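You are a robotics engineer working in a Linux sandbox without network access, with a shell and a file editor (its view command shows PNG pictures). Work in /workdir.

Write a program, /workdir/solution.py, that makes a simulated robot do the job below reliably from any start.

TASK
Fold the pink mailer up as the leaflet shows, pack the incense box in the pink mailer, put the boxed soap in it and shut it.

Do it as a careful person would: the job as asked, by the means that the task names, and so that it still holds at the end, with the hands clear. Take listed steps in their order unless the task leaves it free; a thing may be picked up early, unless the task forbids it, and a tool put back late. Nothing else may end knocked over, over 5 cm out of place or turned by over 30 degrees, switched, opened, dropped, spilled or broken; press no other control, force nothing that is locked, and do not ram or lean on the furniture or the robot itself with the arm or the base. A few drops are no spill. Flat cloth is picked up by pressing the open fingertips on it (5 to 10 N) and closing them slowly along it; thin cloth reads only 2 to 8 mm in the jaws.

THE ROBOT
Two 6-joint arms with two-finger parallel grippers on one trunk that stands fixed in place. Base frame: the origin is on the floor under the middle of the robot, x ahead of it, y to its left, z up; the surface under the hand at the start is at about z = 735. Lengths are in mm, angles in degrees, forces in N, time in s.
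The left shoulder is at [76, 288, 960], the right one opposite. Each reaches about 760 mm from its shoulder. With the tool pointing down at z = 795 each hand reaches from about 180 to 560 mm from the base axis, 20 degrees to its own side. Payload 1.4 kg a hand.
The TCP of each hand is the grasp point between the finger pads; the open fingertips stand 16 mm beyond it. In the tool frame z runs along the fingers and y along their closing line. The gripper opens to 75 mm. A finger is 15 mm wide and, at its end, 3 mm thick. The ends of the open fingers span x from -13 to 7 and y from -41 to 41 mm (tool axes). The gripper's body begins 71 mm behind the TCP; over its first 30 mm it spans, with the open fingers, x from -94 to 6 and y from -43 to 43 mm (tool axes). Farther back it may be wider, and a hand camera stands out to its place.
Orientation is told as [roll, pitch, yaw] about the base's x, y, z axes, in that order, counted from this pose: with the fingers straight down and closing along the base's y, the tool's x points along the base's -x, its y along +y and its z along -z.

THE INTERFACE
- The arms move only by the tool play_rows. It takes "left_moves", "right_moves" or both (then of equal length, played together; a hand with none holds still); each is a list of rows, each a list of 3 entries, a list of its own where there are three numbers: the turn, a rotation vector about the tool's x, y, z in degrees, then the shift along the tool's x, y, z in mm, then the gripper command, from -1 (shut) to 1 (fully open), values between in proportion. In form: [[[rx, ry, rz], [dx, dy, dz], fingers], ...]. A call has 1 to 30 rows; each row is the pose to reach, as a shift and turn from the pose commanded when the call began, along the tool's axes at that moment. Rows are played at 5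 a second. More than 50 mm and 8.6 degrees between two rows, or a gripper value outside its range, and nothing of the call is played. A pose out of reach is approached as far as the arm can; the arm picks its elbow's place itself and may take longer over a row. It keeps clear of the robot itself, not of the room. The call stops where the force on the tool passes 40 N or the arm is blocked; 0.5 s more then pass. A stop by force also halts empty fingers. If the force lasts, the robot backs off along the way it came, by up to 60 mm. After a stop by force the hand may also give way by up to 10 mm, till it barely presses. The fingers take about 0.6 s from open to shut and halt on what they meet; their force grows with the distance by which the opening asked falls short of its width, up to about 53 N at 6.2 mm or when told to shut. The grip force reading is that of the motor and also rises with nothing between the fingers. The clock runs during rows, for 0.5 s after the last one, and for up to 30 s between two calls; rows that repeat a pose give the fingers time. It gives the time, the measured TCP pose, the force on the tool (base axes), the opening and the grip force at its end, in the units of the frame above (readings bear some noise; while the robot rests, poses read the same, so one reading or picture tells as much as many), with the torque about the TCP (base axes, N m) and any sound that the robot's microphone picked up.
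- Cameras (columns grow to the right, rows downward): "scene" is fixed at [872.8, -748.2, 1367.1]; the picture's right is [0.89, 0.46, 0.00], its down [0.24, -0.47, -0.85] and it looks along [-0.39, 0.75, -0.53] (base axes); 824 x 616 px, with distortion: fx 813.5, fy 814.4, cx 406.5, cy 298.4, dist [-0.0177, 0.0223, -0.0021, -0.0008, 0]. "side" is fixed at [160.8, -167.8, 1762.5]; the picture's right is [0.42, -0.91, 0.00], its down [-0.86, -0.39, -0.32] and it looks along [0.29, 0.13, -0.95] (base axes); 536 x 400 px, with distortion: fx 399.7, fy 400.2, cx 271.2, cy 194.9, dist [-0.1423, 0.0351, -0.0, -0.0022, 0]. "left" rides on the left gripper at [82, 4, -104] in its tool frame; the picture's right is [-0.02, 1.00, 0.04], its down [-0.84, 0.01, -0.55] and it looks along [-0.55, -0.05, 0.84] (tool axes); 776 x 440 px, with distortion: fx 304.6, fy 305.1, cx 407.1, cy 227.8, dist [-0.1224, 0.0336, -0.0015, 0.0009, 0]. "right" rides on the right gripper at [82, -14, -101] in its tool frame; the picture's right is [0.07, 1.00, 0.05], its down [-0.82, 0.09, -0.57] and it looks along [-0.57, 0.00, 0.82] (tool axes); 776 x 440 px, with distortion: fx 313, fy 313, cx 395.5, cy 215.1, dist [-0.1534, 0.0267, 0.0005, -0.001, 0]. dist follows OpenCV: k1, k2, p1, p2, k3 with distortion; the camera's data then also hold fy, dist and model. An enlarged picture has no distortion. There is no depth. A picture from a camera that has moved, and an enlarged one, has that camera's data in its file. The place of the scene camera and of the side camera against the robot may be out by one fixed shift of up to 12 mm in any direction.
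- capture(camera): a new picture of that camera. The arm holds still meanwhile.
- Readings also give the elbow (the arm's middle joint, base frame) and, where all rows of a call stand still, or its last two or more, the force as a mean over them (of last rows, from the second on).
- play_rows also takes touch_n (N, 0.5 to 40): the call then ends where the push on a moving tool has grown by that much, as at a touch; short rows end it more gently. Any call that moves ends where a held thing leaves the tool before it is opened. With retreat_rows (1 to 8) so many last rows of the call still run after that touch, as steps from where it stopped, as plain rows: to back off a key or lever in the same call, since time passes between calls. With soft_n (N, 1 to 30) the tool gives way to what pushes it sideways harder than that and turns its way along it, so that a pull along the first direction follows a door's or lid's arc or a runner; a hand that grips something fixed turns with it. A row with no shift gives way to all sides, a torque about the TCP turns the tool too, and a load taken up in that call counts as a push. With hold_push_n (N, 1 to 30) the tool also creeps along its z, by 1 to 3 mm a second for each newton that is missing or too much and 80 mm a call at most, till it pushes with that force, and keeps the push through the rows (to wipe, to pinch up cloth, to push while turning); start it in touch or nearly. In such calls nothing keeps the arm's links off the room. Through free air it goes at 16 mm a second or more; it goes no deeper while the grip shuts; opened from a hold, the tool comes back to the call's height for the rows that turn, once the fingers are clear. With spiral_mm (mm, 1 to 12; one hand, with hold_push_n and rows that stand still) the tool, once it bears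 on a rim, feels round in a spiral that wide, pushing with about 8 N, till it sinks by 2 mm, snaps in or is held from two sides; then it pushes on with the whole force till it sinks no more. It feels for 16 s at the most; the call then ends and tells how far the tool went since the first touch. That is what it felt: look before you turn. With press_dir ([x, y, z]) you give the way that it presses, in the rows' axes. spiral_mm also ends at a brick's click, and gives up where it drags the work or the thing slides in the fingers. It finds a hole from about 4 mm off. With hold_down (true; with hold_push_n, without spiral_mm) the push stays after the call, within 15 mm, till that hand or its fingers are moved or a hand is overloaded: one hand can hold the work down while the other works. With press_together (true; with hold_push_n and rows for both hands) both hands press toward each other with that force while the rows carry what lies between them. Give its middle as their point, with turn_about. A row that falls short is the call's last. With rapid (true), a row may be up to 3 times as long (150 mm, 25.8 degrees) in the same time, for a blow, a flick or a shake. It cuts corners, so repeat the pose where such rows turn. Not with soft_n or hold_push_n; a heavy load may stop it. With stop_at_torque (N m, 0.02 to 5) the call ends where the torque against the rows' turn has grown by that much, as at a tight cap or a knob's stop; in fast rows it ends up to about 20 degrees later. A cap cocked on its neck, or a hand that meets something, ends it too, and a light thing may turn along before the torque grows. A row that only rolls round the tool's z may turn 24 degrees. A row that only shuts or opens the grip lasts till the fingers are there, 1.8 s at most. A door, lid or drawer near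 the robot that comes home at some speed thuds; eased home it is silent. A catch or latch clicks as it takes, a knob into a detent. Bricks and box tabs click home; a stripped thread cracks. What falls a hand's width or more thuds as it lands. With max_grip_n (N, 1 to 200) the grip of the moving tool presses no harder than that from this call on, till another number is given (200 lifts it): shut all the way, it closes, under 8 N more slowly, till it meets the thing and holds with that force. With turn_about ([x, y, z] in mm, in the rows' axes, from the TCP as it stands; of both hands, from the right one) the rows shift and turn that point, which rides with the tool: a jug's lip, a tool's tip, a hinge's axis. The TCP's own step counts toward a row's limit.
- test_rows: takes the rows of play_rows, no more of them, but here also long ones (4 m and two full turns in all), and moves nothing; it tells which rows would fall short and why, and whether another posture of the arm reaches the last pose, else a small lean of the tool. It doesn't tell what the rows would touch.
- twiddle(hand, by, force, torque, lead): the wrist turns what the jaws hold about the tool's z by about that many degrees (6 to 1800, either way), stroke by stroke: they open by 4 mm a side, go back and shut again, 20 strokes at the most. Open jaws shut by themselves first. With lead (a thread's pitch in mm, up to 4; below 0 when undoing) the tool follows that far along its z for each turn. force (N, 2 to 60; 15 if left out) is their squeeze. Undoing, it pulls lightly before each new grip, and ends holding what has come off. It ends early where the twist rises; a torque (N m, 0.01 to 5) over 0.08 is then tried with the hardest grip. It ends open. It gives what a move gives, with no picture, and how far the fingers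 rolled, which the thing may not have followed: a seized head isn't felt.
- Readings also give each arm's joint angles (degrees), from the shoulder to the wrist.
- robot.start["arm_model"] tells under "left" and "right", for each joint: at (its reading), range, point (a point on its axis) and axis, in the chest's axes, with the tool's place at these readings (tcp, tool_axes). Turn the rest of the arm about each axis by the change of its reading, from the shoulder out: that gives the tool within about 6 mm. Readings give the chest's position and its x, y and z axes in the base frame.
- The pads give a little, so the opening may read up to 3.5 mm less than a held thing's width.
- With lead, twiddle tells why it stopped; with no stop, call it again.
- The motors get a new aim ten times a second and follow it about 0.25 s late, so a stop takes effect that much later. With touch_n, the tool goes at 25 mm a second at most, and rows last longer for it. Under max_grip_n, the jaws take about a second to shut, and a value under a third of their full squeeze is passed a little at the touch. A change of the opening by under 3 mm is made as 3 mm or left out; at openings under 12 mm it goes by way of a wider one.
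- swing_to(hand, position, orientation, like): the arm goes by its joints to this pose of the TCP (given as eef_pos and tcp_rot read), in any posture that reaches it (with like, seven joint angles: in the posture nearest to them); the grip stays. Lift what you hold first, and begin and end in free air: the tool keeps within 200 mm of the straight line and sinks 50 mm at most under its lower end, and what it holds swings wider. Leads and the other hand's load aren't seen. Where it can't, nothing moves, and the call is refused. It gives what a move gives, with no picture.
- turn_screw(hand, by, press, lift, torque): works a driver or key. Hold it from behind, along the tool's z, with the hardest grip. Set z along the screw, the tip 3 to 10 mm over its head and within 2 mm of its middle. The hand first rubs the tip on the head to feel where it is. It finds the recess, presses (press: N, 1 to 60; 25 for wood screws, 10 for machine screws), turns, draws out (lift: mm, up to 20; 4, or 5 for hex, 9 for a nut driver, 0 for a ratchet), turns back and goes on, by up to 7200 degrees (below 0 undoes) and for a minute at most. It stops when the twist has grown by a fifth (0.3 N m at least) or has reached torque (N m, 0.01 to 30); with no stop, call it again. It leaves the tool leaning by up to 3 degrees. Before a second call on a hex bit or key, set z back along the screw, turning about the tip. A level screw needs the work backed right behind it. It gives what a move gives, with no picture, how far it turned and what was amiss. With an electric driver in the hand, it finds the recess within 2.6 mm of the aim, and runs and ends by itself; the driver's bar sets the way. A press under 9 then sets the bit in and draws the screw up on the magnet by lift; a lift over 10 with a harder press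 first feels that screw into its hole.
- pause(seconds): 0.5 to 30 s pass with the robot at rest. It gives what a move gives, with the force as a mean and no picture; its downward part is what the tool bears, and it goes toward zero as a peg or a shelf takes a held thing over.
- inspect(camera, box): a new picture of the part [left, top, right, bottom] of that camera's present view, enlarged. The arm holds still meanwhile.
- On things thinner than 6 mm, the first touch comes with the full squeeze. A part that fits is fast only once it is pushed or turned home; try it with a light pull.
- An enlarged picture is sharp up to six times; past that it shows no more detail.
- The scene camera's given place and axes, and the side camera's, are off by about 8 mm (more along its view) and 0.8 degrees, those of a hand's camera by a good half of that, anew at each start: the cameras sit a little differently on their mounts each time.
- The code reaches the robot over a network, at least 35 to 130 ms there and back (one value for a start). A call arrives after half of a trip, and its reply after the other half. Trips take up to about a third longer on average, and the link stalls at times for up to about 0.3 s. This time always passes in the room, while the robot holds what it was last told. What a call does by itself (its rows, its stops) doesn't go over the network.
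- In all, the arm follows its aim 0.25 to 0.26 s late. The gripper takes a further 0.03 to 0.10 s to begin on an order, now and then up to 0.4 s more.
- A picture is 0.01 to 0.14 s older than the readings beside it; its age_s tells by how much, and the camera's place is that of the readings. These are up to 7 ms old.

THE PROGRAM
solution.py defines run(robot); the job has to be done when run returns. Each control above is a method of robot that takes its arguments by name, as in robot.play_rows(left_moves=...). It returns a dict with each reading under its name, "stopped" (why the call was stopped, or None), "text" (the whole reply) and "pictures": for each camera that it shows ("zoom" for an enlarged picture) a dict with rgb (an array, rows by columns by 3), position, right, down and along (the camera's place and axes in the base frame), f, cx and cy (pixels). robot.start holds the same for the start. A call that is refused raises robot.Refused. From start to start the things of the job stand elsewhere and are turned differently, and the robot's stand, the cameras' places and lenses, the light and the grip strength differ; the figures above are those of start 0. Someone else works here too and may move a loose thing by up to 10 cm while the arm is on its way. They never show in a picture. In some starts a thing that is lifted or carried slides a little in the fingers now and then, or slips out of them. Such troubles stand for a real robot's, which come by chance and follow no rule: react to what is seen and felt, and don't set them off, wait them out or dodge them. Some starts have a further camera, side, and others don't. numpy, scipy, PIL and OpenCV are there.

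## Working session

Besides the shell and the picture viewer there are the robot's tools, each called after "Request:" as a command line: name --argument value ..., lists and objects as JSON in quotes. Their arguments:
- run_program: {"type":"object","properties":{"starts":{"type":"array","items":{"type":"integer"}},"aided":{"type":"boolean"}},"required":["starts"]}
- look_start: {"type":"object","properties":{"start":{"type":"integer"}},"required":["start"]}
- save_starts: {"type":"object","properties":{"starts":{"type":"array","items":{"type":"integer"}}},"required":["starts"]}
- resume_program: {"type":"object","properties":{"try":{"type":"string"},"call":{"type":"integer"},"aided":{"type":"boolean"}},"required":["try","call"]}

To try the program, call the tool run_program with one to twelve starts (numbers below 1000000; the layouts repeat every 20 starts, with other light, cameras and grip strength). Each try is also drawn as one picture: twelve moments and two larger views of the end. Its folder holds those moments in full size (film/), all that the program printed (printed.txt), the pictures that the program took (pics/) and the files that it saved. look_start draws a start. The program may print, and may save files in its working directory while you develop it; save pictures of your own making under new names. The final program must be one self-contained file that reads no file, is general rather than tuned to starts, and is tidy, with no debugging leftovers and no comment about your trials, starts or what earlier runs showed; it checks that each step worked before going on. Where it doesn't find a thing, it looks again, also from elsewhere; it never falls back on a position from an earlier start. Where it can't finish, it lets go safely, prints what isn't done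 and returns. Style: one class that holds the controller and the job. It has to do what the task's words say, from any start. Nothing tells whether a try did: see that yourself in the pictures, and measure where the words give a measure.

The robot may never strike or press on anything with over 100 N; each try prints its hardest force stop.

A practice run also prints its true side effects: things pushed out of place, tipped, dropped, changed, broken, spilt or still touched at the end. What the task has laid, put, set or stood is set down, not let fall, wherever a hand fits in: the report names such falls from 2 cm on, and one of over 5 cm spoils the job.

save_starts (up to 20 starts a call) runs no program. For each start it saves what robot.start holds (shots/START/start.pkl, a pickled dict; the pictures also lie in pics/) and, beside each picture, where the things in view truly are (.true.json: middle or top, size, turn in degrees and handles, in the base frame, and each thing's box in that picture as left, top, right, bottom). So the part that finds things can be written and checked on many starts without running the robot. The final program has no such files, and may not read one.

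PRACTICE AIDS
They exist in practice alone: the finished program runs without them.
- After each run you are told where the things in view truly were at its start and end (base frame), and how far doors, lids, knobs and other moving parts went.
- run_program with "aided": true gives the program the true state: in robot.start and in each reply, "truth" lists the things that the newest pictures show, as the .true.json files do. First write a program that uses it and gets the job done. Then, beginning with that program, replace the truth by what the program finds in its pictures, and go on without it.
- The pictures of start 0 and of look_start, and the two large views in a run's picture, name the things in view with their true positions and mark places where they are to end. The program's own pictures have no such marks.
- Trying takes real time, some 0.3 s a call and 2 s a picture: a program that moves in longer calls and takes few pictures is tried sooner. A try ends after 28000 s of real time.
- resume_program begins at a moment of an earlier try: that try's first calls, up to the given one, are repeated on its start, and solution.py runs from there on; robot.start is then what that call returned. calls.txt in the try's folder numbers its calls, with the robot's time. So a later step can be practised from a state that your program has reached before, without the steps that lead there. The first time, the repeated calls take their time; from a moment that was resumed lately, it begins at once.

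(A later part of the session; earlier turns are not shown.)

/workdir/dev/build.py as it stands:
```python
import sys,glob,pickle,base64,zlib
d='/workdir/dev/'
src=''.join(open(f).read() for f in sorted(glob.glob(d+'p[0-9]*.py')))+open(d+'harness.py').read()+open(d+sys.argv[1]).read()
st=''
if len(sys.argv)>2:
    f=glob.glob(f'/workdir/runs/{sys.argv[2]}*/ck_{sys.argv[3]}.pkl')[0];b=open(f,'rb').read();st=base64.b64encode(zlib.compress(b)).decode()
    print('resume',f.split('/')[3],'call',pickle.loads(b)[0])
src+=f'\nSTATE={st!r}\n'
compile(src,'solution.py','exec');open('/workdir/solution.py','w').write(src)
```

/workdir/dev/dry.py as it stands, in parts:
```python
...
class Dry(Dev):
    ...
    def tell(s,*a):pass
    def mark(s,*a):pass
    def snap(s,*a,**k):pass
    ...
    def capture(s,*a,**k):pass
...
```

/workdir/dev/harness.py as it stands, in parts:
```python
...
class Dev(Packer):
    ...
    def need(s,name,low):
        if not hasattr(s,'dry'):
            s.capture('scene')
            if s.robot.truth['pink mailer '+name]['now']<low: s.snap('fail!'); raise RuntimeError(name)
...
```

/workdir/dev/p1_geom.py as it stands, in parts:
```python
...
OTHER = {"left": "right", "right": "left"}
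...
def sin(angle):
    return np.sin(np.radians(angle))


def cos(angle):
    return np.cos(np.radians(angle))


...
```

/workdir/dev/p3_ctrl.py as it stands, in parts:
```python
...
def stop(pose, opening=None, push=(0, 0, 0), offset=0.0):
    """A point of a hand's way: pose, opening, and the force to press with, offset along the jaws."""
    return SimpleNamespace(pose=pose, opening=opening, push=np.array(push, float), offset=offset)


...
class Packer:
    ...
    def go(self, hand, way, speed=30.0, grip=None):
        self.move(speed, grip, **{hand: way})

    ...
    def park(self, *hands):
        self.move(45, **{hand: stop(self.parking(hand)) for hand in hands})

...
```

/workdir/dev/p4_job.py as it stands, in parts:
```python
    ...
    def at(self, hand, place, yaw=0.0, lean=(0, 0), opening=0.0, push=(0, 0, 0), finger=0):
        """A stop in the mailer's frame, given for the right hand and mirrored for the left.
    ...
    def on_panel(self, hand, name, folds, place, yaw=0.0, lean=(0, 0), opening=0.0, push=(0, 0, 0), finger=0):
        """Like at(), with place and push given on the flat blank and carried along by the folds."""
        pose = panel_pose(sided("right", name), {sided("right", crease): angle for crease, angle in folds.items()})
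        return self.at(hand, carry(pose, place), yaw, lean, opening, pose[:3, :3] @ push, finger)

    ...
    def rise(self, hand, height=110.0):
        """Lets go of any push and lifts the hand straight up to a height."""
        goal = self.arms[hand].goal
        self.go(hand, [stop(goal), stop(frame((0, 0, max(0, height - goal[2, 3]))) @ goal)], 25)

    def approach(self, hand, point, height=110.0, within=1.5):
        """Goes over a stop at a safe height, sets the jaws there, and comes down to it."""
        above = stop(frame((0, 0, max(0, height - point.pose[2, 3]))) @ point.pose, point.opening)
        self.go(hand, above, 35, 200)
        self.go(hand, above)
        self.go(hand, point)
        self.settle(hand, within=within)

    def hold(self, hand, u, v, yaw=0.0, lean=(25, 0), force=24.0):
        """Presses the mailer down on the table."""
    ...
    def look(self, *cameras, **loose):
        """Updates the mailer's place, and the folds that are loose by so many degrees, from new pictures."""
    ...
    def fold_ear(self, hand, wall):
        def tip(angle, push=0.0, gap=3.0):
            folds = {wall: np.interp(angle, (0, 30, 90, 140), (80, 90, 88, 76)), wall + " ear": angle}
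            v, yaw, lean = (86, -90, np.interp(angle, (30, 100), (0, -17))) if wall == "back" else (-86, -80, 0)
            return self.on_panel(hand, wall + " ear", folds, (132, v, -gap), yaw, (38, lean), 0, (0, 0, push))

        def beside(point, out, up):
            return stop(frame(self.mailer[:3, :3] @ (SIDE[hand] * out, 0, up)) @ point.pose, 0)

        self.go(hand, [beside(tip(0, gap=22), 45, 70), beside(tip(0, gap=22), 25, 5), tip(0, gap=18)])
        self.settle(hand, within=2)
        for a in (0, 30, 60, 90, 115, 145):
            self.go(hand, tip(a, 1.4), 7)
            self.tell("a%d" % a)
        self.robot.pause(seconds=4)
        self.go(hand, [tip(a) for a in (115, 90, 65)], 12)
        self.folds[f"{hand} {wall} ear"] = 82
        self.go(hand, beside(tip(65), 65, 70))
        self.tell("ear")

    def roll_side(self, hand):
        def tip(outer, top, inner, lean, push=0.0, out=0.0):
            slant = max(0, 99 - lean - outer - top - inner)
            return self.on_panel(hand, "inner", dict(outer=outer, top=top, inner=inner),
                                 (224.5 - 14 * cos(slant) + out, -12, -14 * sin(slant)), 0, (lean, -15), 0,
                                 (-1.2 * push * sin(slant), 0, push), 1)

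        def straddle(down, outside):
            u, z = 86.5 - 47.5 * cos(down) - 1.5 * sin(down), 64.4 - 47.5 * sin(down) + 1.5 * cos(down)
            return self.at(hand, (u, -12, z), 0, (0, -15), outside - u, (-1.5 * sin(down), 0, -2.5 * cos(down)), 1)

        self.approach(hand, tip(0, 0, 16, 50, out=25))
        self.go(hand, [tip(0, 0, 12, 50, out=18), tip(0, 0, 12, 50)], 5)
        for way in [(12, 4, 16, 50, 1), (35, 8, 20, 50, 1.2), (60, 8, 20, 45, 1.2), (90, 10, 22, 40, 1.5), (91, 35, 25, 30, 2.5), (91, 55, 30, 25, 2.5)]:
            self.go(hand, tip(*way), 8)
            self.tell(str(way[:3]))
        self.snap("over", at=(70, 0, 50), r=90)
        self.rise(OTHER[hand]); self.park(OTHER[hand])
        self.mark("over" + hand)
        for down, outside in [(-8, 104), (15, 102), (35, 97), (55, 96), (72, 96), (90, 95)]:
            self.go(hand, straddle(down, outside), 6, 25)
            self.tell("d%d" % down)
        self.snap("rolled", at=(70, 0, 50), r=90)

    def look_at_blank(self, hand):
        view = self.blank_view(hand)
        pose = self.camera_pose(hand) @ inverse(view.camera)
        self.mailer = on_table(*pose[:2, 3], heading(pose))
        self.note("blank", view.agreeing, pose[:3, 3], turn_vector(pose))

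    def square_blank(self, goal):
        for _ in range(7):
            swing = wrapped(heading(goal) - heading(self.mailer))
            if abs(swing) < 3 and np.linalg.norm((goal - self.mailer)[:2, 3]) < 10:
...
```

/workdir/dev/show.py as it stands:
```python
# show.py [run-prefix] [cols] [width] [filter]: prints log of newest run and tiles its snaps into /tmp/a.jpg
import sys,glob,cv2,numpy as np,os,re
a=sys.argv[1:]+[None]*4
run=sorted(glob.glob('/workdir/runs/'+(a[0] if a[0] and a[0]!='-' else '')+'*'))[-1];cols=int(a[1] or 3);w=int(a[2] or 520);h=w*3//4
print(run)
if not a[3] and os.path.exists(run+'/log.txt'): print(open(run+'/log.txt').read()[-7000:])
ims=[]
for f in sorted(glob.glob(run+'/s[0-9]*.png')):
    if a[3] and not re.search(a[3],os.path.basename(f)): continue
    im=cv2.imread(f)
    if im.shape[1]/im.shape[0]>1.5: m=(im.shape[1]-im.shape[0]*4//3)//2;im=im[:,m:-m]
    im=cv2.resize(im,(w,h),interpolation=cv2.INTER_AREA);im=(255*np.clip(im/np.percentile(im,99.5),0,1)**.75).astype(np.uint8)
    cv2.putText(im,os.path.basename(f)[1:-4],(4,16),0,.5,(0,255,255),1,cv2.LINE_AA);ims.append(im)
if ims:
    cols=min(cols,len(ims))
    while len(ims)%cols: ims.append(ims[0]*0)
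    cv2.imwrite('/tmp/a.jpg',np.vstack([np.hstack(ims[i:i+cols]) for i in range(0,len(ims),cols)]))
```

View /tmp/a.jpg

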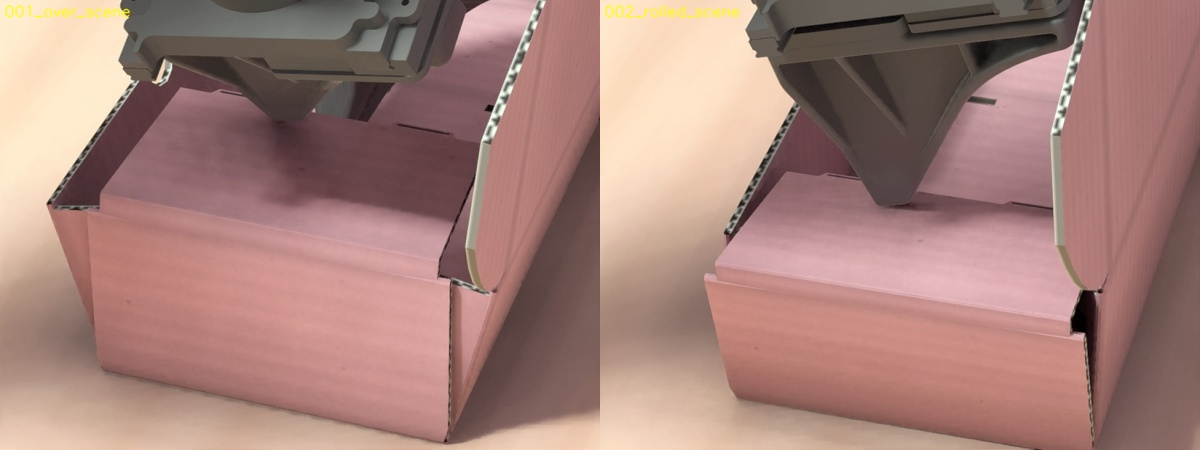

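```bash
cd /workdir && python3 - <<'E'
p='dev/p4_job.py';s=open(p).read()
a=s.index('    def roll_side');b=s.index('    def look_at_blank')
s=s[:a]+'''    def roll_side(self, hand):
        def tip(outer, top, inner, lean, opening=0.0, push=0.0, out=0.0):
            slant = max(0, 99 - lean - outer - top - inner)
            return self.on_panel(hand, "inner", dict(outer=outer, top=top, inner=inner),
                                 (224.5 - 16 * cos(slant) + out, -8, -16 * sin(slant)), 0, (lean, -15), opening,
                                 (-1.2 * push * sin(slant), 0, push), 1)

        def straddle(down, lean, outside):
            u, z = (np.interp(down, (45, 90), span) for span in ((91.5, 86.5), (71, 64.4)))
            u, z = u - 45 * cos(down) - 1.5 * sin(down), z - 45 * sin(down) + 1.5 * cos(down)
            return self.at(hand, (u, -8, z), 0, (lean, -15), (outside - u) / cos(lean), (0, 0, -2.5 * cos(down)), 1)

        self.approach(hand, tip(0, 0, 16, 50, out=25))
        self.go(hand, [tip(0, 0, 13, 50, out=18), tip(0, 0, 13, 50)], 5)
        for way in [(12, 4, 16, 50, 0, 1), (35, 8, 20, 50, 0, 1.2), (55, 8, 28, 45, 0, 1.2), (82, 10, 32, 40, 64, 1.5), (91, 12, 50, 32, 66, 2.2)]:
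            self.go(hand, tip(*way), 7)
            self.tell(str(way[:3]))
        self.go(hand, [straddle(0, 26, 99), straddle(15, 22, 96)], 5, 25)
        self.snap("over", at=(70, 0, 50), r=90)
        self.rise(OTHER[hand]); self.park(OTHER[hand])
        self.mark("over" + hand)
        for way in [(35, 18, 95), (55, 12, 94), (72, 4, 93), (90, 0, 86)]:
            self.go(hand, straddle(*way), 4, 25)
            self.tell("d%d" % way[0])
        self.go(hand, [straddle(90, 0, 85)] * 3, 4, 200)
        self.snap("rolled", at=(70, 0, 50), r=90)
        self.mark("rolled" + hand)
        self.go(hand, [self.at(hand, (90, -8, 20), 0, (0, -15), 30)] * 3)
        self.tell("opened")
        self.go(hand, self.at(hand, (90, -30, 110), 0, (0, -15), 30))
        self.snap("off", ("scene", hand), at=(70, 0, 50), r=90)

'''+s[b:]
open(p,'w').write(s)
E
cat > dev/e.py <<'E'
def experiment(s):
    s.folds.update(floor=0,back=79,front=75); s.hold('left',35,-25,60,(28,-10),14); s.look('right',front=10,back=10)
    s.roll_side('right')
E
python3 dev/build.py e.py 035 held && python3 dev/dry.py 30 6 | grep -v tuck.*f+ | cut -c1-200
```

```text
resume 035_start14 call 306
rise:699<hold:714 :: L~tuck 0 wrist @1/2
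roll_side:863<experiment:983 :: R~right front ear 1 f- @1/2 | arms 29 body/f+ @1/2
rise:699<roll_side:865 :: arms 29 body/f+ @0/2 | R~right front ear 1 f- @0/2
park:585<roll_side:865 :: R~right front ear 1 f- @0/1
roll_side:868<experiment:983 :: R~right front ear 1 f- @0/1
roll_side:868<experiment:983 :: R~right front ear 0 f- @0/1
roll_side:868<experiment:983 :: R~right front ear 1 f- @0/1 | R~right back ear 1 f- @0/1
roll_side:868<experiment:983 :: R~right front ear 1 f- @0/1
roll_side:870<experiment:983 :: R~right front ear 0 f- @0/3
dry: rows 111 calls 22
```

```bash
cd /workdir && sed -i "s/ s.hold('left',35,-25,60,(28,-10),14);//" dev/e.py && python3 dev/build.py e.py 035 held
```

```text
resume 035_start14 call 306
```

Request:
resume_program --try "035_start14" --call 306 --aided true

```text
start 14: the program ran to its end; ended at 513 s after 24 calls; force stops 0; side effects: mailer right inner is still touched; picture: runs/037_start14/film.png
truly, at the start (base frame, mm): pink mailer middle [419.0, -46.0, 745.0], turned -113.0 degrees; incense box middle [421.0, 310.0, 753.0], turned -90.0 degrees; pink mailer inside top [422.0, -47.0, 747.0], turned -113.0 degrees; boxed soap middle [439.0, -341.0, 754.0], turned -99.0 degrees; pink mailer left front ear middle [383.0, 96.0, 745.0], turned to -0.0 degrees (shut 90.0, open 0.0); pink mailer front wall middle [336.0, -10.0, 745.0], turned to 0.0 degrees (shut 90.0, open 0.0); pink mailer left outer wall middle [468.0, 69.0, 745.0], turned to -0.0 degrees (shut 90.0, open 0.0); pink mailer left wall top middle [482.0, 101.0, 745.0], turned to 0.0 degrees (shut 90.0, open 0.0); pink mailer left inner wall middle [496.0, 133.0, 745.0], turned to 0.0 degrees (shut 90.0, open 0.0); pink mailer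 right front ear middle [291.0, -117.0, 745.0], turned to -0.0 degrees (shut 90.0, open 0.0); pink mailer left back ear middle [547.0, 26.0, 745.0], turned to 0.0 degrees (shut 90.0, open 0.0); pink mailer back wall middle [502.0, -82.0, 745.0], turned to -0.0 degrees (shut 90.0, open 0.0); pink mailer right outer wall middle [369.0, -160.0, 745.0], turned to -0.0 degrees (shut 90.0, open 0.0); pressing board middle [466.0, 69.0, 638.0], turned -89.0 degrees; pink mailer right wall top middle [355.0, -192.0, 745.0], turned to 0.0 degrees (shut 90.0, open 0.0); pink mailer right back ear middle [454.0, -188.0, 745.0], turned to 0.0 degrees (shut 90.0, open 0.0)
truly, at the end (base frame, mm): pink mailer middle [371.0, -1.0, 810.0], turned -87.0 degrees; incense box middle [421.0, 310.0, 753.0], turned -90.0 degrees; pink mailer inside top [374.0, -1.0, 808.0], turned -87.0 degrees; boxed soap middle [439.0, -341.0, 754.0], turned -99.0 degrees; pink mailer right front ear middle [380.0, -84.0, 874.0], turned to 89.4 degrees (shut 90.0, open 0.0); pink mailer right inner wall middle [410.0, -67.0, 845.0], turned to 114.7 degrees (shut 90.0, open 0.0); pink mailer right wall top middle [429.0, -85.0, 860.0], turned to 28.9 degrees (shut 90.0, open 0.0); pink mailer right outer wall middle [401.0, -90.0, 840.0], turned to 89.5 degrees (shut 90.0, open 0.0); pink mailer right back ear middle [428.0, -89.0, 810.0], turned to 89.5 degrees (shut 90.0, open 0.0); pink mailer front wall middle [355.0, 6.0, 880.0], turned to 77.3 degrees (shut 90.0, open 0.0); pink mailer back wall middle [435.0, -2.0, 776.0], turned to 77.7 degrees (shut 90.0, open 0.0); pink mailer right lid wing middle [519.0, -96.0, 832.0], turned to -0.1 degrees (shut 90.0, open 0.0); pink mailer lid middle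 [512.0, 8.0, 819.0], turned to 7.0 degrees (shut 90.0, open 0.0); pink mailer left front ear middle [348.0, 121.0, 866.0], turned to -0.0 degrees (shut 90.0, open 0.0); pink mailer tuck flap middle [584.0, 18.0, 863.0], turned to 1.3 degrees (shut 90.0, open 0.0); pink mailer left outer wall middle [364.0, 123.0, 796.0], turned to 2.2 degrees (shut 90.0, open 0.0)
truly, parts that move: pink mailer left front ear turns from 90 (shut) to 0 (open) degrees: -0 at the start, -0 to -0 on the way, -0 at the end; pink mailer front wall turns from 90 (shut) to 0 (open) degrees: 0 at the start, 0 to 77.3 on the way, 77.3 at the end; pink mailer left outer wall turns from 90 (shut) to 0 (open) degrees: -0 at the start, -0 to 2.2 on the way, 2.2 at the end; pink mailer left wall top turns from 90 (shut) to 0 (open) degrees: 0 at the start, 0 to 0.7 on the way, 0.7 at the end; pink mailer left inner wall turns from 90 (shut) to 0 (open) degrees: 0 at the start, 0 to 0 on the way, -0 at the end; pink mailer right front ear turns from 90 (shut) to 0 (open) degrees: -0 at the start, -0 to 89.9 on the way, 89.4 at the end; pink mailer left back ear turns from 90 (shut) to 0 (open) degrees: 0 at the start, -1.2 to 0 on the way, -1.2 at the end; pink mailer back wall turns from 90 (shut) to 0 (open) degrees: -0 at the start, -0 to 78.6 on the way, 77.7 at the end
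```

```bash
cd /workdir && python3 dev/show.py - 4 480
```

```text
/workdir/runs/037_start14
look 207 {'x': 426.5, 'y': 7.5, 'yaw': -92.2, 'front': 74.5, 'back': 80.2}
(12, 4, 16) [437, 11, 745] y-92 t0 F:75 B:79 lid:7 tuck:1? Lbe:-1 Rfe:87 Rbe:80 Ro:7 Rt:3 Ri:31 | L -35.9,-24.9,2.2 e -1.4,-2.9,2.2 F -1,-0,17 w0.0 g41 | R 202.2,-9.8,36.9 e -1.6,-1.8,1.2 F 1,1,-2 w0.0 g46
(35, 8, 20) Ro:28 Rt:8 Ri:40 | R 172.0,-9.2,81.8 e 0.2,-1.2,-0.3 F 2,2,-2 w0.0 g46
(55, 8, 28) Ro:49 Rt:9 Ri:44 | R 132.8,-8.4,105.8 e -0.4,-0.4,1.2 F 1,-1,0 w0.0 g46
(82, 10, 32) B:76 Rbe:86 Ro:78 | R 100.4,-8.1,90.2 e -1.8,-0.1,1.7 F 2,-3,1 w64.5 g0
(91, 12, 50) Rfe:89 Rbe:89 Ro:89 Rt:12 Ri:53 | R 76.4,-7.9,78.2 e -2.4,0.1,2.7 F 1,-1,1 w64.5 g0
over Ri:96 | R 74.3,-8.6,48.8 e 2.5,-0.6,-2.3 F 0,-0,2 w51.9 g0
== mark overright call 320 t 504.5
d35 [438, 14, 745] y-92 t0 Ro:88 Rt:9 Ri:114 | R 74.4,-8.4,41.8 e 0.0,-0.4,2.0 F -0,1,2 w43.5 g1
d55 [438, 16, 745] y-92 t0 Ro:90 Rt:15 Ri:123 | R 75.6,-8.3,37.0 e -3.0,-0.3,6.7 F 2,-2,5 w32.3 g14
d72 F:76 Rt:24 Ri:119 | R 76.2,-7.8,36.5 e -6.9,0.2,12.5 F 1,-3,9 w29.4 g21
d90 [439, 16, 745] y-92 t0 Rt:28 Ri:117 | R 76.7,-7.1,35.9 e -8.8,0.9,16.5 F 1,-3,7 w28.1 g22
rolled [439, 17, 745] y-91 t0 Rt:34 | R 77.9,-6.3,36.1 e -7.1,1.7,16.7 F 2,-1,8 w23.7 g51
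== mark rolledright call 326 t 510.3
opened [440, 15, 745] y-91 t0 F:77 B:78 Rt:29 | R 78.0,-3.1,34.5 e -12.0,4.9,14.5 F -2,-1,6 w29.2 g8
off [374, -1, 808] y-87 t49 Lo:2 Ri:115 | R 89.4,-30.7,110.5 e -0.6,-0.7,0.5 F -0,1,-2 w28.3 g3
real time 48 calls 330
```

View /tmp/a.jpg

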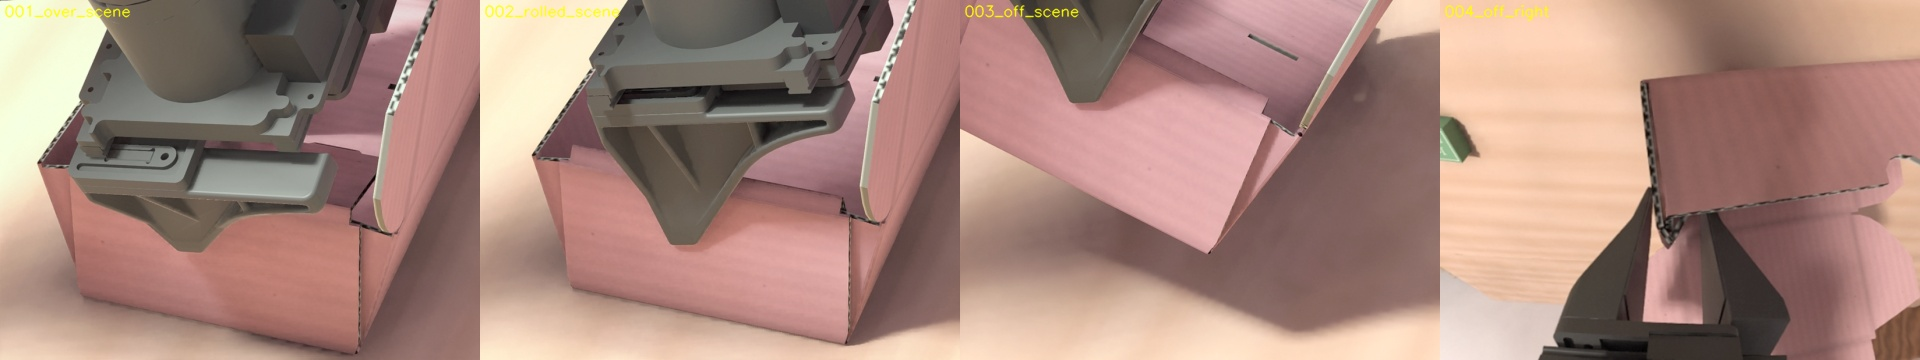

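```bash
cd /workdir
python3 - <<'E'
p='dev/p4_job.py';s=open(p).read()
s=s.replace('''    def roll_side(''','''    def draw_ears(self, hand):
        """Presses a finger on the top of each ear and closes, which draws the front and the back upright."""
        def pads(z, opening, force=0.0):
            return self.at(hand, (76, 0, z + 5), -90, (47, 0), opening, (0, 0, -force))

        self.approach(hand, pads(76, 73), 120)
        self.go(hand, [pads(66, 73), pads(64, 73, 5)], 4)
        self.tell("on ears")
        self.go(hand, [pads(58, 48, 6), pads(53, 28, 7)], 1.5)
        self.tell("drawn")

    def roll_side(''')
s=s.replace('''        self.rise(OTHER[hand]); self.park(OTHER[hand])
        self.mark("over" + hand)
''','''        self.mark("over" + hand)
        self.rise(OTHER[hand], 120)
        if hand == "right":
            self.draw_ears("left")
            self.need("front wall", 84); self.need("back wall", 84)
        else:
            self.park("right")
''')
s=s.replace('''self.at(hand, (90, -8, 20), 0, (0, -15), 30)] * 3''','''self.at(hand, (82, -8, 20), 0, (0, -15), 60)] * 3''').replace("(90, -30, 110), 0, (0, -15), 30)","(82, -30, 110), 0, (0, -15), 60)")
s=s.replace("(0, 30, 90, 140), (80, 90, 88, 76))","(0, 30, 90, 140), (self.folds[wall], 90, 88, 76))").replace("tip(a, 1.4)","tip(a, 1.4 if a < 100 else 0.9)")
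open(p,'w').write(s)
E
cat > dev/e.py <<'E'
def experiment(s):
    s.folds.update(floor=0,back=79,front=75); s.hold('right',140,-15,0,(30,0)); s.go('left',s.at('left',(170,-20,130),60)); s.look('left',front=10,back=10)
    s.fold_ear('left','back'); s.fold_ear('left','front'); s.mark('ears')
    s.rise('right'); s.go('right',s.at('right',(220,-20,120),40))
    s.hold('left',25,-22,70,(24,-8),14); s.look('right',front=20,back=20); s.mark('held')
    s.roll_side('right')
E
python3 dev/build.py e.py 035 inner && python3 dev/dry.py 30 6 | grep -v 'R~right.*ear.*f-' | cut -c1-200
```

```text
resume 035_start14 call 302
fold_ear:835<experiment:999 :: ik left -4 [ 6. 61. 43. 85. 69. 14.] @0/3
roll_side:872<experiment:1002 :: arms 13 f-/f+ @0/1 | L~right inner 4 f- @0/1
roll_side:889<experiment:1002 :: L~left back ear 2 f- @0/3
roll_side:891<experiment:1002 :: L~left back ear 2 f- @0/1
dry: rows 305 calls 50
```

```bash
cd /workdir && sed -i "s/25,-22,70,(24,-8)/34,-22,60,(27,-8)/" dev/e.py && python3 dev/build.py e.py 035 inner && python3 dev/dry.py 30 6 | grep -v 'R~right.*ear.*f-' | cut -c1-200
```

```text
resume 035_start14 call 302
fold_ear:835<experiment:999 :: ik left -4 [ 6. 61. 43. 85. 69. 14.] @0/3
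roll_side:889<experiment:1002 :: L~left back ear 2 f- @0/3
roll_side:891<experiment:1002 :: L~left back ear 2 f- @0/1
dry: rows 301 calls 50
```

Request:
resume_program --try "035_start14" --call 302 --aided true

```text
start 14: the program ran to its end; ended at 574 s after 59 calls; force stops 0; side effects: mailer right inner is still touched; mailer left front ear is still touched; mailer left back ear is still touched; picture: runs/038_start14/film.png
truly, at the start (base frame, mm): pink mailer middle [419.0, -46.0, 745.0], turned -113.0 degrees; incense box middle [421.0, 310.0, 753.0], turned -90.0 degrees; pink mailer inside top [422.0, -47.0, 747.0], turned -113.0 degrees; boxed soap middle [439.0, -341.0, 754.0], turned -99.0 degrees; pink mailer left front ear middle [383.0, 96.0, 745.0], turned to -0.0 degrees (shut 90.0, open 0.0); pink mailer front wall middle [336.0, -10.0, 745.0], turned to 0.0 degrees (shut 90.0, open 0.0); pink mailer left outer wall middle [468.0, 69.0, 745.0], turned to -0.0 degrees (shut 90.0, open 0.0); pink mailer left wall top middle [482.0, 101.0, 745.0], turned to 0.0 degrees (shut 90.0, open 0.0); pink mailer left inner wall middle [496.0, 133.0, 745.0], turned to 0.0 degrees (shut 90.0, open 0.0); pink mailer right front ear middle [291.0, -117.0, 745.0], turned to -0.0 degrees (shut 90.0, open 0.0); pink mailer left back ear middle [547.0, 26.0, 745.0], turned to 0.0 degrees (shut 90.0, open 0.0); pink mailer back wall middle [502.0, -82.0, 745.0], turned to -0.0 degrees (shut 90.0, open 0.0); pink mailer right outer wall middle [369.0, -160.0, 745.0], turned to -0.0 degrees (shut 90.0, open 0.0); pressing board middle [466.0, 69.0, 638.0], turned -89.0 degrees; pink mailer right wall top middle [355.0, -192.0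, 745.0], turned to 0.0 degrees (shut 90.0, open 0.0); pink mailer right back ear middle [454.0, -188.0, 745.0], turned to 0.0 degrees (shut 90.0, open 0.0)
truly, at the end (base frame, mm): pink mailer middle [436.0, 15.0, 745.0], turned -91.0 degrees; incense box middle [421.0, 310.0, 753.0], turned -90.0 degrees; pink mailer inside top [440.0, 15.0, 747.0], turned -91.0 degrees; boxed soap middle [439.0, -341.0, 754.0], turned -99.0 degrees; pink mailer right inner wall middle [434.0, -48.0, 806.0], turned to 96.5 degrees (shut 90.0, open 0.0); pink mailer right wall top middle [434.0, -79.0, 812.0], turned to 10.6 degrees (shut 90.0, open 0.0); pink mailer right outer wall middle [434.0, -79.0, 777.0], turned to 89.1 degrees (shut 90.0, open 0.0); pink mailer right front ear middle [396.0, -74.0, 779.0], turned to 89.3 degrees (shut 90.0, open 0.0); pink mailer left back ear middle [477.0, 107.0, 779.0], turned to 83.0 degrees (shut 90.0, open 0.0); pink mailer left front ear middle [400.0, 109.0, 779.0], turned to 82.7 degrees (shut 90.0, open 0.0); pink mailer right back ear middle [472.0, -76.0, 779.0], turned to 89.3 degrees (shut 90.0, open 0.0); pink mailer left outer wall middle [439.0, 140.0, 745.0], turned to 0.0 degrees (shut 90.0, open 0.0); pink mailer left lid wing middle [512.0, 118.0, 865.0], turned to 0.0 degrees (shut 90.0, open 0.0); pink mailer left wall top middle [440.0, 175.0, 745.0], turned to 0.7 degrees (shut 90.0, open 0.0); pink mailer front wall middle [372.0, 17.0, 776.0], turned to 80.6 degrees (shut 90.0, open 0.0); pink mailer right lid wing middle [507.0, -92.0, 865.0], turned to 0.1 degrees (shut 90.0, open 0.0)
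truly, parts that move: pink mailer left front ear turns from 90 (shut) to 0 (open) degrees: -0 at the start, -0 to 143.3 on the way, 82.7 at the end; pink mailer front wall turns from 90 (shut) to 0 (open) degrees: 0 at the start, 0 to 90 on the way, 80.6 at the end; pink mailer left outer wall turns from 90 (shut) to 0 (open) degrees: -0 at the start, -0.1 to 0.1 on the way, 0 at the end; pink mailer left wall top turns from 90 (shut) to 0 (open) degrees: 0 at the start, 0 to 0.9 on the way, 0.7 at the end; pink mailer left inner wall turns from 90 (shut) to 0 (open) degrees: 0 at the start, 0 to 0 on the way, -0 at the end; pink mailer right front ear turns from 90 (shut) to 0 (open) degrees: -0 at the start, -0 to 91.1 on the way, 89.3 at the end; pink mailer left back ear turns from 90 (shut) to 0 (open) degrees: 0 at the start, -1.3 to 143.7 on the way, 83 at the end; pink mailer back wall turns from 90 (shut) to 0 (open) degrees: -0 at the start, -0 to 92.3 on the way, 66.9 at the end
```

```bash
cd /workdir && python3 dev/show.py - 4 480
```

```text
/workdir/runs/038_start14
look 230 {'x': 425.8, 'y': 10.8, 'yaw': -91.6, 'front': 75.2, 'back': 74.1}
a0 [436, 15, 745] y-91 t0 F:75? B:79 lid:8? tuck:1? Lbe:9 Rfe:87 Rbe:80 Ri:25 | L -131.3,67.4,25.2 e 0.7,-3.4,-1.0 F 0,2,0 w0.0 g41 | R 151.1,-17.6,-2.5 e 7.5,-1.5,-2.5 F 1,-0,24 w0.0 g40
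a30 [436, 15, 746] y-91 t1 Lbe:30 | L -127.8,43.5,28.1 e 0.8,1.6,-0.4 F -0,2,-2 w0.0 g40
a60 [436, 15, 745] y-91 t0 B:89 Lbe:63 | L -114.1,27.3,29.5 e 0.8,1.9,0.4 F -0,1,-1 w0.0 g42
a90 B:78 Lbe:94 | L -93.0,18.4,30.6 e 1.5,0.4,0.6 F -1,0,-1 w0.0 g41
a115 B:73 Lbe:116 | L -75.5,25.3,34.3 e 0.8,2.1,0.5 F -1,1,-2 w0.0 g42
a145 B:67 Lbe:144 | L -57.8,42.1,34.6 e 0.4,3.5,0.2 F -0,-1,-0 w0.0 g41
ear Lbe:83 | L -178.4,24.8,98.7 e -1.6,1.4,-0.5 F -0,-0,-0 w0.0 g42
a0 F:80 Lfe:10 | L -130.7,-64.0,28.3 e 1.3,6.2,1.9 F -1,1,-1 w0.0 g42
a30 F:88 Lfe:33 | L -126.5,-41.7,28.8 e 2.1,0.2,0.3 F -0,-3,1 w0.0 g42
a60 F:87 Lfe:66 | L -113.5,-23.6,30.7 e 1.4,1.7,1.7 F -1,-2,1 w0.0 g42
a90 F:76 Lfe:96 | L -91.1,-15.5,31.8 e 3.4,2.5,1.9 F -1,-0,0 w0.0 g41
a115 F:72 Lfe:117 | L -74.8,-22.0,34.9 e 1.6,1.2,1.1 F -0,3,-1 w0.0 g41
a145 F:68 Lfe:143 | L -57.1,-38.2,34.0 e 1.0,0.4,-0.4 F -1,1,0 w0.0 g42
ear Lfe:82 | L -177.4,-21.6,99.0 e -0.5,1.7,-0.2 F 1,-1,-1 w0.0 g41
== mark ears call 333 t 529.8
look 152 {'x': 425.3, 'y': 14.2, 'yaw': -91.6, 'front': 68.6, 'back': 66.1}
== mark held call 340 t 542.8
(12, 4, 16) Ro:8 Rt:4 Ri:31 | L -30.5,-20.6,2.2 e 0.3,0.8,2.2 F -2,-1,18 w0.0 g41 | R 201.1,-9.5,36.0 e -2.7,-1.5,0.3 F 1,0,-0 w0.0 g40
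(35, 8, 20) Ro:30 Rt:7 Ri:38 | R 171.5,-9.3,81.1 e -0.3,-1.3,-1.0 F 2,1,-2 w0.0 g40
(55, 8, 28) Ro:53 Ri:40 | R 132.3,-7.5,105.6 e -0.8,0.5,1.0 F 2,1,-1 w0.0 g40
(82, 10, 32) Rbe:83 Ro:76 Rt:10 Ri:47 | R 99.8,-6.8,91.5 e -2.3,1.2,2.9 F 1,-1,1 w64.5 g1
(91, 12, 50) Rfe:88 Rbe:88 Ro:86 Rt:12 Ri:59 | R 76.5,-6.6,76.8 e -2.3,1.4,1.2 F 1,-1,1 w64.5 g1
over Rfe:90 Rbe:90 Ro:90 Ri:95 | R 75.4,-8.1,48.9 e 3.6,-0.1,-2.1 F 1,-0,2 w53.8 g0
== mark overright call 351 t 560.1
on ears Rt:11 Ri:96 | L -75.9,-0.6,66.5 e 0.1,-0.6,-2.5 F -0,-1,8 w72.7 g0
drawn F:81 | L -77.0,0.5,57.1 e -1.0,0.5,-0.9 F -1,-2,9 w27.1 g0
fail! F:81 B:67? lid:8? tuck:1? Lfe:83 Lbe:83 Rfe:89 Rbe:89 Ro:89 Rt:11 Ri:96
FAILED front wall
real time 138 calls 361
```

View /tmp/a.jpg

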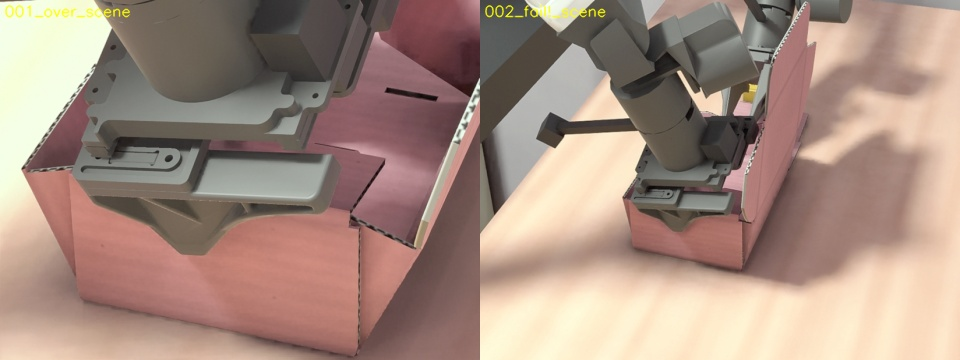

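```bash
cd /workdir && ls runs/038_start14/pics | tail -3; python3 -c "
import cv2,glob
im=cv2.imread('runs/038_start14/film.png');a=im[600:,640:]
b=cv2.imread(sorted(glob.glob('runs/038_start14/s002*.png'))[0])[0:400,200:700]
cv2.imwrite('/tmp/a.jpg',cv2.resize(cv2.hconcat([a,b]),None,fx=1.4,fy=1.4))"
```

```text
415_scene.png
416_zoom.json
416_zoom.png
```

View /tmp/a.jpg

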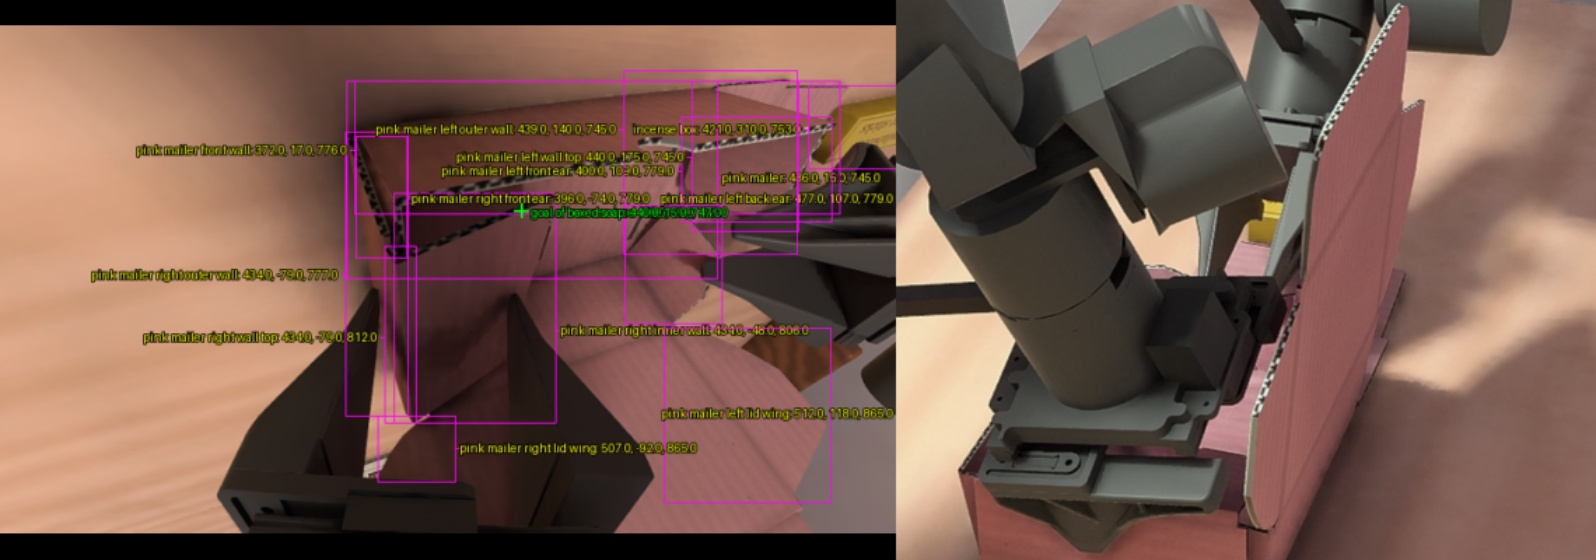

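```bash
cd /workdir && cat > dev/e.py <<'E'
def experiment(s):
    for b in (75,81,90):
        s.folds.update(back=b,lid=8); print(b); s.go('right',stop(s.arms['right'].goal))
E
python3 dev/build.py e.py 038 overright && python3 dev/dry.py 30 25 | cut -c1-250
python3 - <<'E'
p='/workdir/dev/p4_job.py';s=open(p).read()
a=s.index('    def roll_side');b=s.index('    def look_at_blank')
t=s[a:b].replace("(lean, -15)","(lean, -26)").replace("(0, -15)","(0, -26)").replace(", -8, ",", -14, ").replace("(82, -30, 110)","(82, -35, 110)")
s=s[:a]+t+s[b:]
s=s.replace('''        self.tell("drawn")''','''        self.folds.update(front=90, back=90)
        self.tell("drawn")''')
open(p,'w').write(s)
E
cat > dev/e.py <<'E'
def experiment(s):
    s.folds['lid']=8
    s.roll_side('right')
E
python3 dev/build.py e.py 038 held && python3 dev/dry.py 30 10 | sed 's/R~right [a-z]* ear [0-9]* f. @.\/.//g' | cut -c1-200
```

```text
resume 038_start14 call 351
75
experiment:999 :: arms 23 body/f+ @0/1 | L~left front ear 16 f+ @0/1 | R~right front ear 1 f- @0/1
81
experiment:999 :: arms 23 body/f+ @0/1 | L~tuck 1 wrist @0/1 | R~right wing 5 f- @0/1 | R~right front ear 1 f- @0/1
90
experiment:999 :: arms 23 body/f+ @0/1 | L~tuck 1 wrist @0/1 | R~right wing 1 f- @0/1 | R~right front ear 1 f- @0/1
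dry: rows 3 calls 3
resume 038_start14 call 340
roll_side:873<experiment:1000 :: R~right inner 10 f+ @0/1
roll_side:873<experiment:1000 :: R~right inner 9 f+ @0/1
roll_side:873<experiment:1000 :: arms 27 f-/f+ @0/1 | 
roll_side:875<experiment:1000 :: arms 24 body/f+ @1/2 | 
rise:699<roll_side:878 :: arms 24 body/f+ @0/2 | 
approach:704<draw_ears:851 :: 
approach:705<draw_ears:851 :: 
approach:706<draw_ears:851 :: 
draw_ears:852<roll_side:880 :: L~left back ear 5 f- @0/2 |  | L~left front ear 3 f+ @1/2
draw_ears:854<roll_side:880 :: L~left back ear 2 f- @0/2 |  | L~left front ear 2 f+ @0/2
roll_side:885<experiment:1000 :: L~left wing 8 body @0/1 | L~left front ear 3 f+ @0/1 | R~lid 6 f+ @0/1 | 
roll_side:885<experiment:1000 :: L~left wing 8 body @0/1 | L~left front ear 3 f+ @0/1 | R~lid 7 f+ @0/1 |  | R~tuck 4 wrist @0/1
roll_side:885<experiment:1000 :: L~left wing 8 body @0/1 | L~left front ear 3 f+ @0/1 | R~tuck 1 wrist @0/1 | 
roll_side:885<experiment:1000 :: L~left wing 8 body @0/1 | L~left front ear 3 f+ @0/1 | R~tuck 1 wrist @0/1 | 
roll_side:887<experiment:1000 :: L~left wing 8 body @0/3 | L~left front ear 3 f+ @0/3 | R~tuck 1 wrist @0/3 | 
roll_side:890<experiment:1000 :: L~left wing 8 body @0/3 | L~left front ear 3 f+ @0/3 | R~tuck 1 wrist @0/3
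roll_side:892<experiment:1000 :: L~left wing 8 body @0/1 | L~left front ear 3 f+ @0/1 | R~tuck 8 wrist @0/1
dry: rows 124 calls 23
```

```bash
cd /workdir && sed -i 's/(lean, -26)/(lean, -35)/; s/(0, -26)/(0, -35)/' dev/p4_job.py && python3 dev/build.py e.py 038 held && python3 dev/dry.py 20 7 | sed 's/R~right [a-z]* ear [0-9]* f. @.\/.//g; s/L~left [a-z]* ear [0-9]* f. @.\/.//g' | grep '[a-z] .*@' | cut -c1-200
```

```text
resume 038_start14 call 340
roll_side:873<experiment:1000 :: R~right inner 7 f+ @0/1
roll_side:873<experiment:1000 :: R~right inner 7 f+ @0/1
roll_side:890<experiment:1000 ::  | R~front 5 f+ @0/3
```

Request:
resume_program --try "038_start14" --call 340 --aided true

```text
start 14: the program ran to its end; ended at 579 s after 26 calls; force stops 0; side effects: mailer right side is still touched; mailer right inner is still touched; mailer left front ear is still touched; mailer left back ear is still touched; picture: runs/039_start14/film.png
truly, at the start (base frame, mm): pink mailer middle [419.0, -46.0, 745.0], turned -113.0 degrees; incense box middle [421.0, 310.0, 753.0], turned -90.0 degrees; pink mailer inside top [422.0, -47.0, 747.0], turned -113.0 degrees; boxed soap middle [439.0, -341.0, 754.0], turned -99.0 degrees; pink mailer left front ear middle [383.0, 96.0, 745.0], turned to -0.0 degrees (shut 90.0, open 0.0); pink mailer front wall middle [336.0, -10.0, 745.0], turned to 0.0 degrees (shut 90.0, open 0.0); pink mailer left outer wall middle [468.0, 69.0, 745.0], turned to -0.0 degrees (shut 90.0, open 0.0); pink mailer left wall top middle [482.0, 101.0, 745.0], turned to 0.0 degrees (shut 90.0, open 0.0); pink mailer left inner wall middle [496.0, 133.0, 745.0], turned to 0.0 degrees (shut 90.0, open 0.0); pink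 mailer right front ear middle [291.0, -117.0, 745.0], turned to -0.0 degrees (shut 90.0, open 0.0); pink mailer left back ear middle [547.0, 26.0, 745.0], turned to 0.0 degrees (shut 90.0, open 0.0); pink mailer back wall middle [502.0, -82.0, 745.0], turned to -0.0 degrees (shut 90.0, open 0.0); pink mailer right outer wall middle [369.0, -160.0, 745.0], turned to -0.0 degrees (shut 90.0, open 0.0); pressing board middle [466.0, 69.0, 638.0], turned -89.0 degrees; pink mailer right wall top middle [355.0, -192.0, 745.0], turned to 0.0 degrees (shut 90.0, open 0.0); pink mailer right back ear middle [454.0, -188.0, 745.0], turned to 0.0 degrees (shut 90.0, open 0.0)
truly, at the end (base frame, mm): pink mailer middle [436.0, 15.0, 745.0], turned -92.0 degrees; incense box middle [421.0, 310.0, 753.0], turned -90.0 degrees; pink mailer inside top [440.0, 15.0, 747.0], turned -92.0 degrees; boxed soap middle [439.0, -341.0, 754.0], turned -99.0 degrees; pink mailer right inner wall middle [434.0, -48.0, 804.0], turned to 99.6 degrees (shut 90.0, open 0.0); pink mailer right wall top middle [433.0, -78.0, 812.0], turned to 10.3 degrees (shut 90.0, open 0.0); pink mailer right front ear middle [396.0, -74.0, 779.0], turned to 89.5 degrees (shut 90.0, open 0.0); pink mailer right outer wall middle [433.0, -78.0, 777.0], turned to 89.8 degrees (shut 90.0, open 0.0); pink mailer left front ear middle [400.0, 109.0, 779.0], turned to 83.4 degrees (shut 90.0, open 0.0); pink mailer left back ear middle [477.0, 107.0, 780.0], turned to 83.9 degrees (shut 90.0, open 0.0); pink mailer right back ear middle [472.0, -76.0, 780.0], turned to 89.5 degrees (shut 90.0, open 0.0); pink mailer left outer wall middle [439.0, 140.0, 745.0], turned to 0.0 degrees (shut 90.0, open 0.0); pink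 mailer left lid wing middle [514.0, 119.0, 865.0], turned to 0.0 degrees (shut 90.0, open 0.0); pink mailer front wall middle [372.0, 17.0, 776.0], turned to 80.6 degrees (shut 90.0, open 0.0); pink mailer left wall top middle [440.0, 175.0, 745.0], turned to 0.7 degrees (shut 90.0, open 0.0); pink mailer right lid wing middle [509.0, -92.0, 865.0], turned to 0.1 degrees (shut 90.0, open 0.0)
truly, parts that move: pink mailer left front ear turns from 90 (shut) to 0 (open) degrees: -0 at the start, -0 to 143.3 on the way, 83.4 at the end; pink mailer front wall turns from 90 (shut) to 0 (open) degrees: 0 at the start, 0 to 88.3 on the way, 80.6 at the end; pink mailer left outer wall turns from 90 (shut) to 0 (open) degrees: -0 at the start, -0 to 0.1 on the way, 0 at the end; pink mailer left wall top turns from 90 (shut) to 0 (open) degrees: 0 at the start, 0 to 0.7 on the way, 0.7 at the end; pink mailer left inner wall turns from 90 (shut) to 0 (open) degrees: 0 at the start, 0 to 0 on the way, -0 at the end; pink mailer right front ear turns from 90 (shut) to 0 (open) degrees: -0 at the start, -0 to 91.4 on the way, 89.5 at the end; pink mailer left back ear turns from 90 (shut) to 0 (open) degrees: 0 at the start, -1.2 to 143.7 on the way, 83.9 at the end; pink mailer back wall turns from 90 (shut) to 0 (open) degrees: -0 at the start, -0 to 88.6 on the way, 67.3 at the end
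```

```bash
cd /workdir && python3 dev/show.py - 4 480
```

```text
/workdir/runs/039_start14
(12, 4, 16) [436, 15, 745] y-91 t0 F:68 B:67 lid:8? tuck:1? Lfe:82 Lbe:83 Rfe:87 Rbe:80 Ro:8 Rt:4 Ri:33 | L -30.4,-20.5,1.9 e 0.4,0.9,1.9 F -1,0,17 w0.0 g42 | R 202.4,-14.3,37.9 e -1.4,-0.3,2.3 F -0,0,-3 w0.0 g40
(35, 8, 20) Ro:32 Rt:8 Ri:40 | R 169.8,-14.3,82.9 e -2.0,-0.3,0.8 F 1,-0,-2 w0.0 g40
(55, 8, 28) Ro:53 Ri:41 | R 132.2,-13.4,108.1 e -1.0,0.6,3.5 F 1,0,-1 w0.0 g40
(82, 10, 32) Rbe:84 Ro:78 Rt:10 Ri:46 | R 98.7,-14.4,92.5 e -3.4,-0.4,4.0 F 2,-1,2 w64.5 g0
(91, 12, 50) Rfe:90 Rbe:90 Ro:90 Rt:12 Ri:54 | R 74.6,-14.6,79.8 e -4.2,-0.6,4.2 F 1,-1,2 w64.5 g0
over Ri:96 | R 75.3,-16.6,49.9 e 3.4,-2.6,-1.2 F 1,-0,1 w53.8 g0
== mark overright call 355 t 564.3
on ears [436, 15, 745] y-92 t0 Rt:10 Ri:99 | L -77.5,-1.3,67.2 e -1.5,-1.3,-1.8 F 1,1,5 w73.1 g0 | R 76.2,-16.7,49.5 e 4.4,-2.7,-1.6 F 2,-1,1 w50.8 g0
drawn F:81 Lfe:83 Lbe:84 | L -77.6,-0.5,57.5 e -1.6,-0.5,-0.5 F -2,0,8 w27.5 g0
fail! F:81 B:67? lid:8? tuck:1? Lfe:83 Lbe:84 Rfe:90 Rbe:90 Ro:90 Rt:10 Ri:100
FAILED front wall
real time 53 calls 366
```

```bash
cd /workdir && cat > dev/e.py <<'E'
def experiment(s):
    hand='left'
    def pads(z, opening, force=0.0): return s.at(hand, (76, 0, z + 2), -90, (47, 0), opening, (0, 0, -force))
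    s.rise('left',120); s.approach(hand, pads(78, 73), 120); s.capture('left')
    for z,w,f in [(66,73,0),(64,73,5),(62,73,14),(60,62,14),(58,50,14),(55,40,14),(55,40,22),(53,30,22)]:
        s.go(hand,pads(z,w,f),2); s.tell(str((w,f)))
    s.snap('drawn',('left','right','side'))
E
python3 dev/build.py e.py 039 overright
```

```text
resume 039_start14 call 355
```

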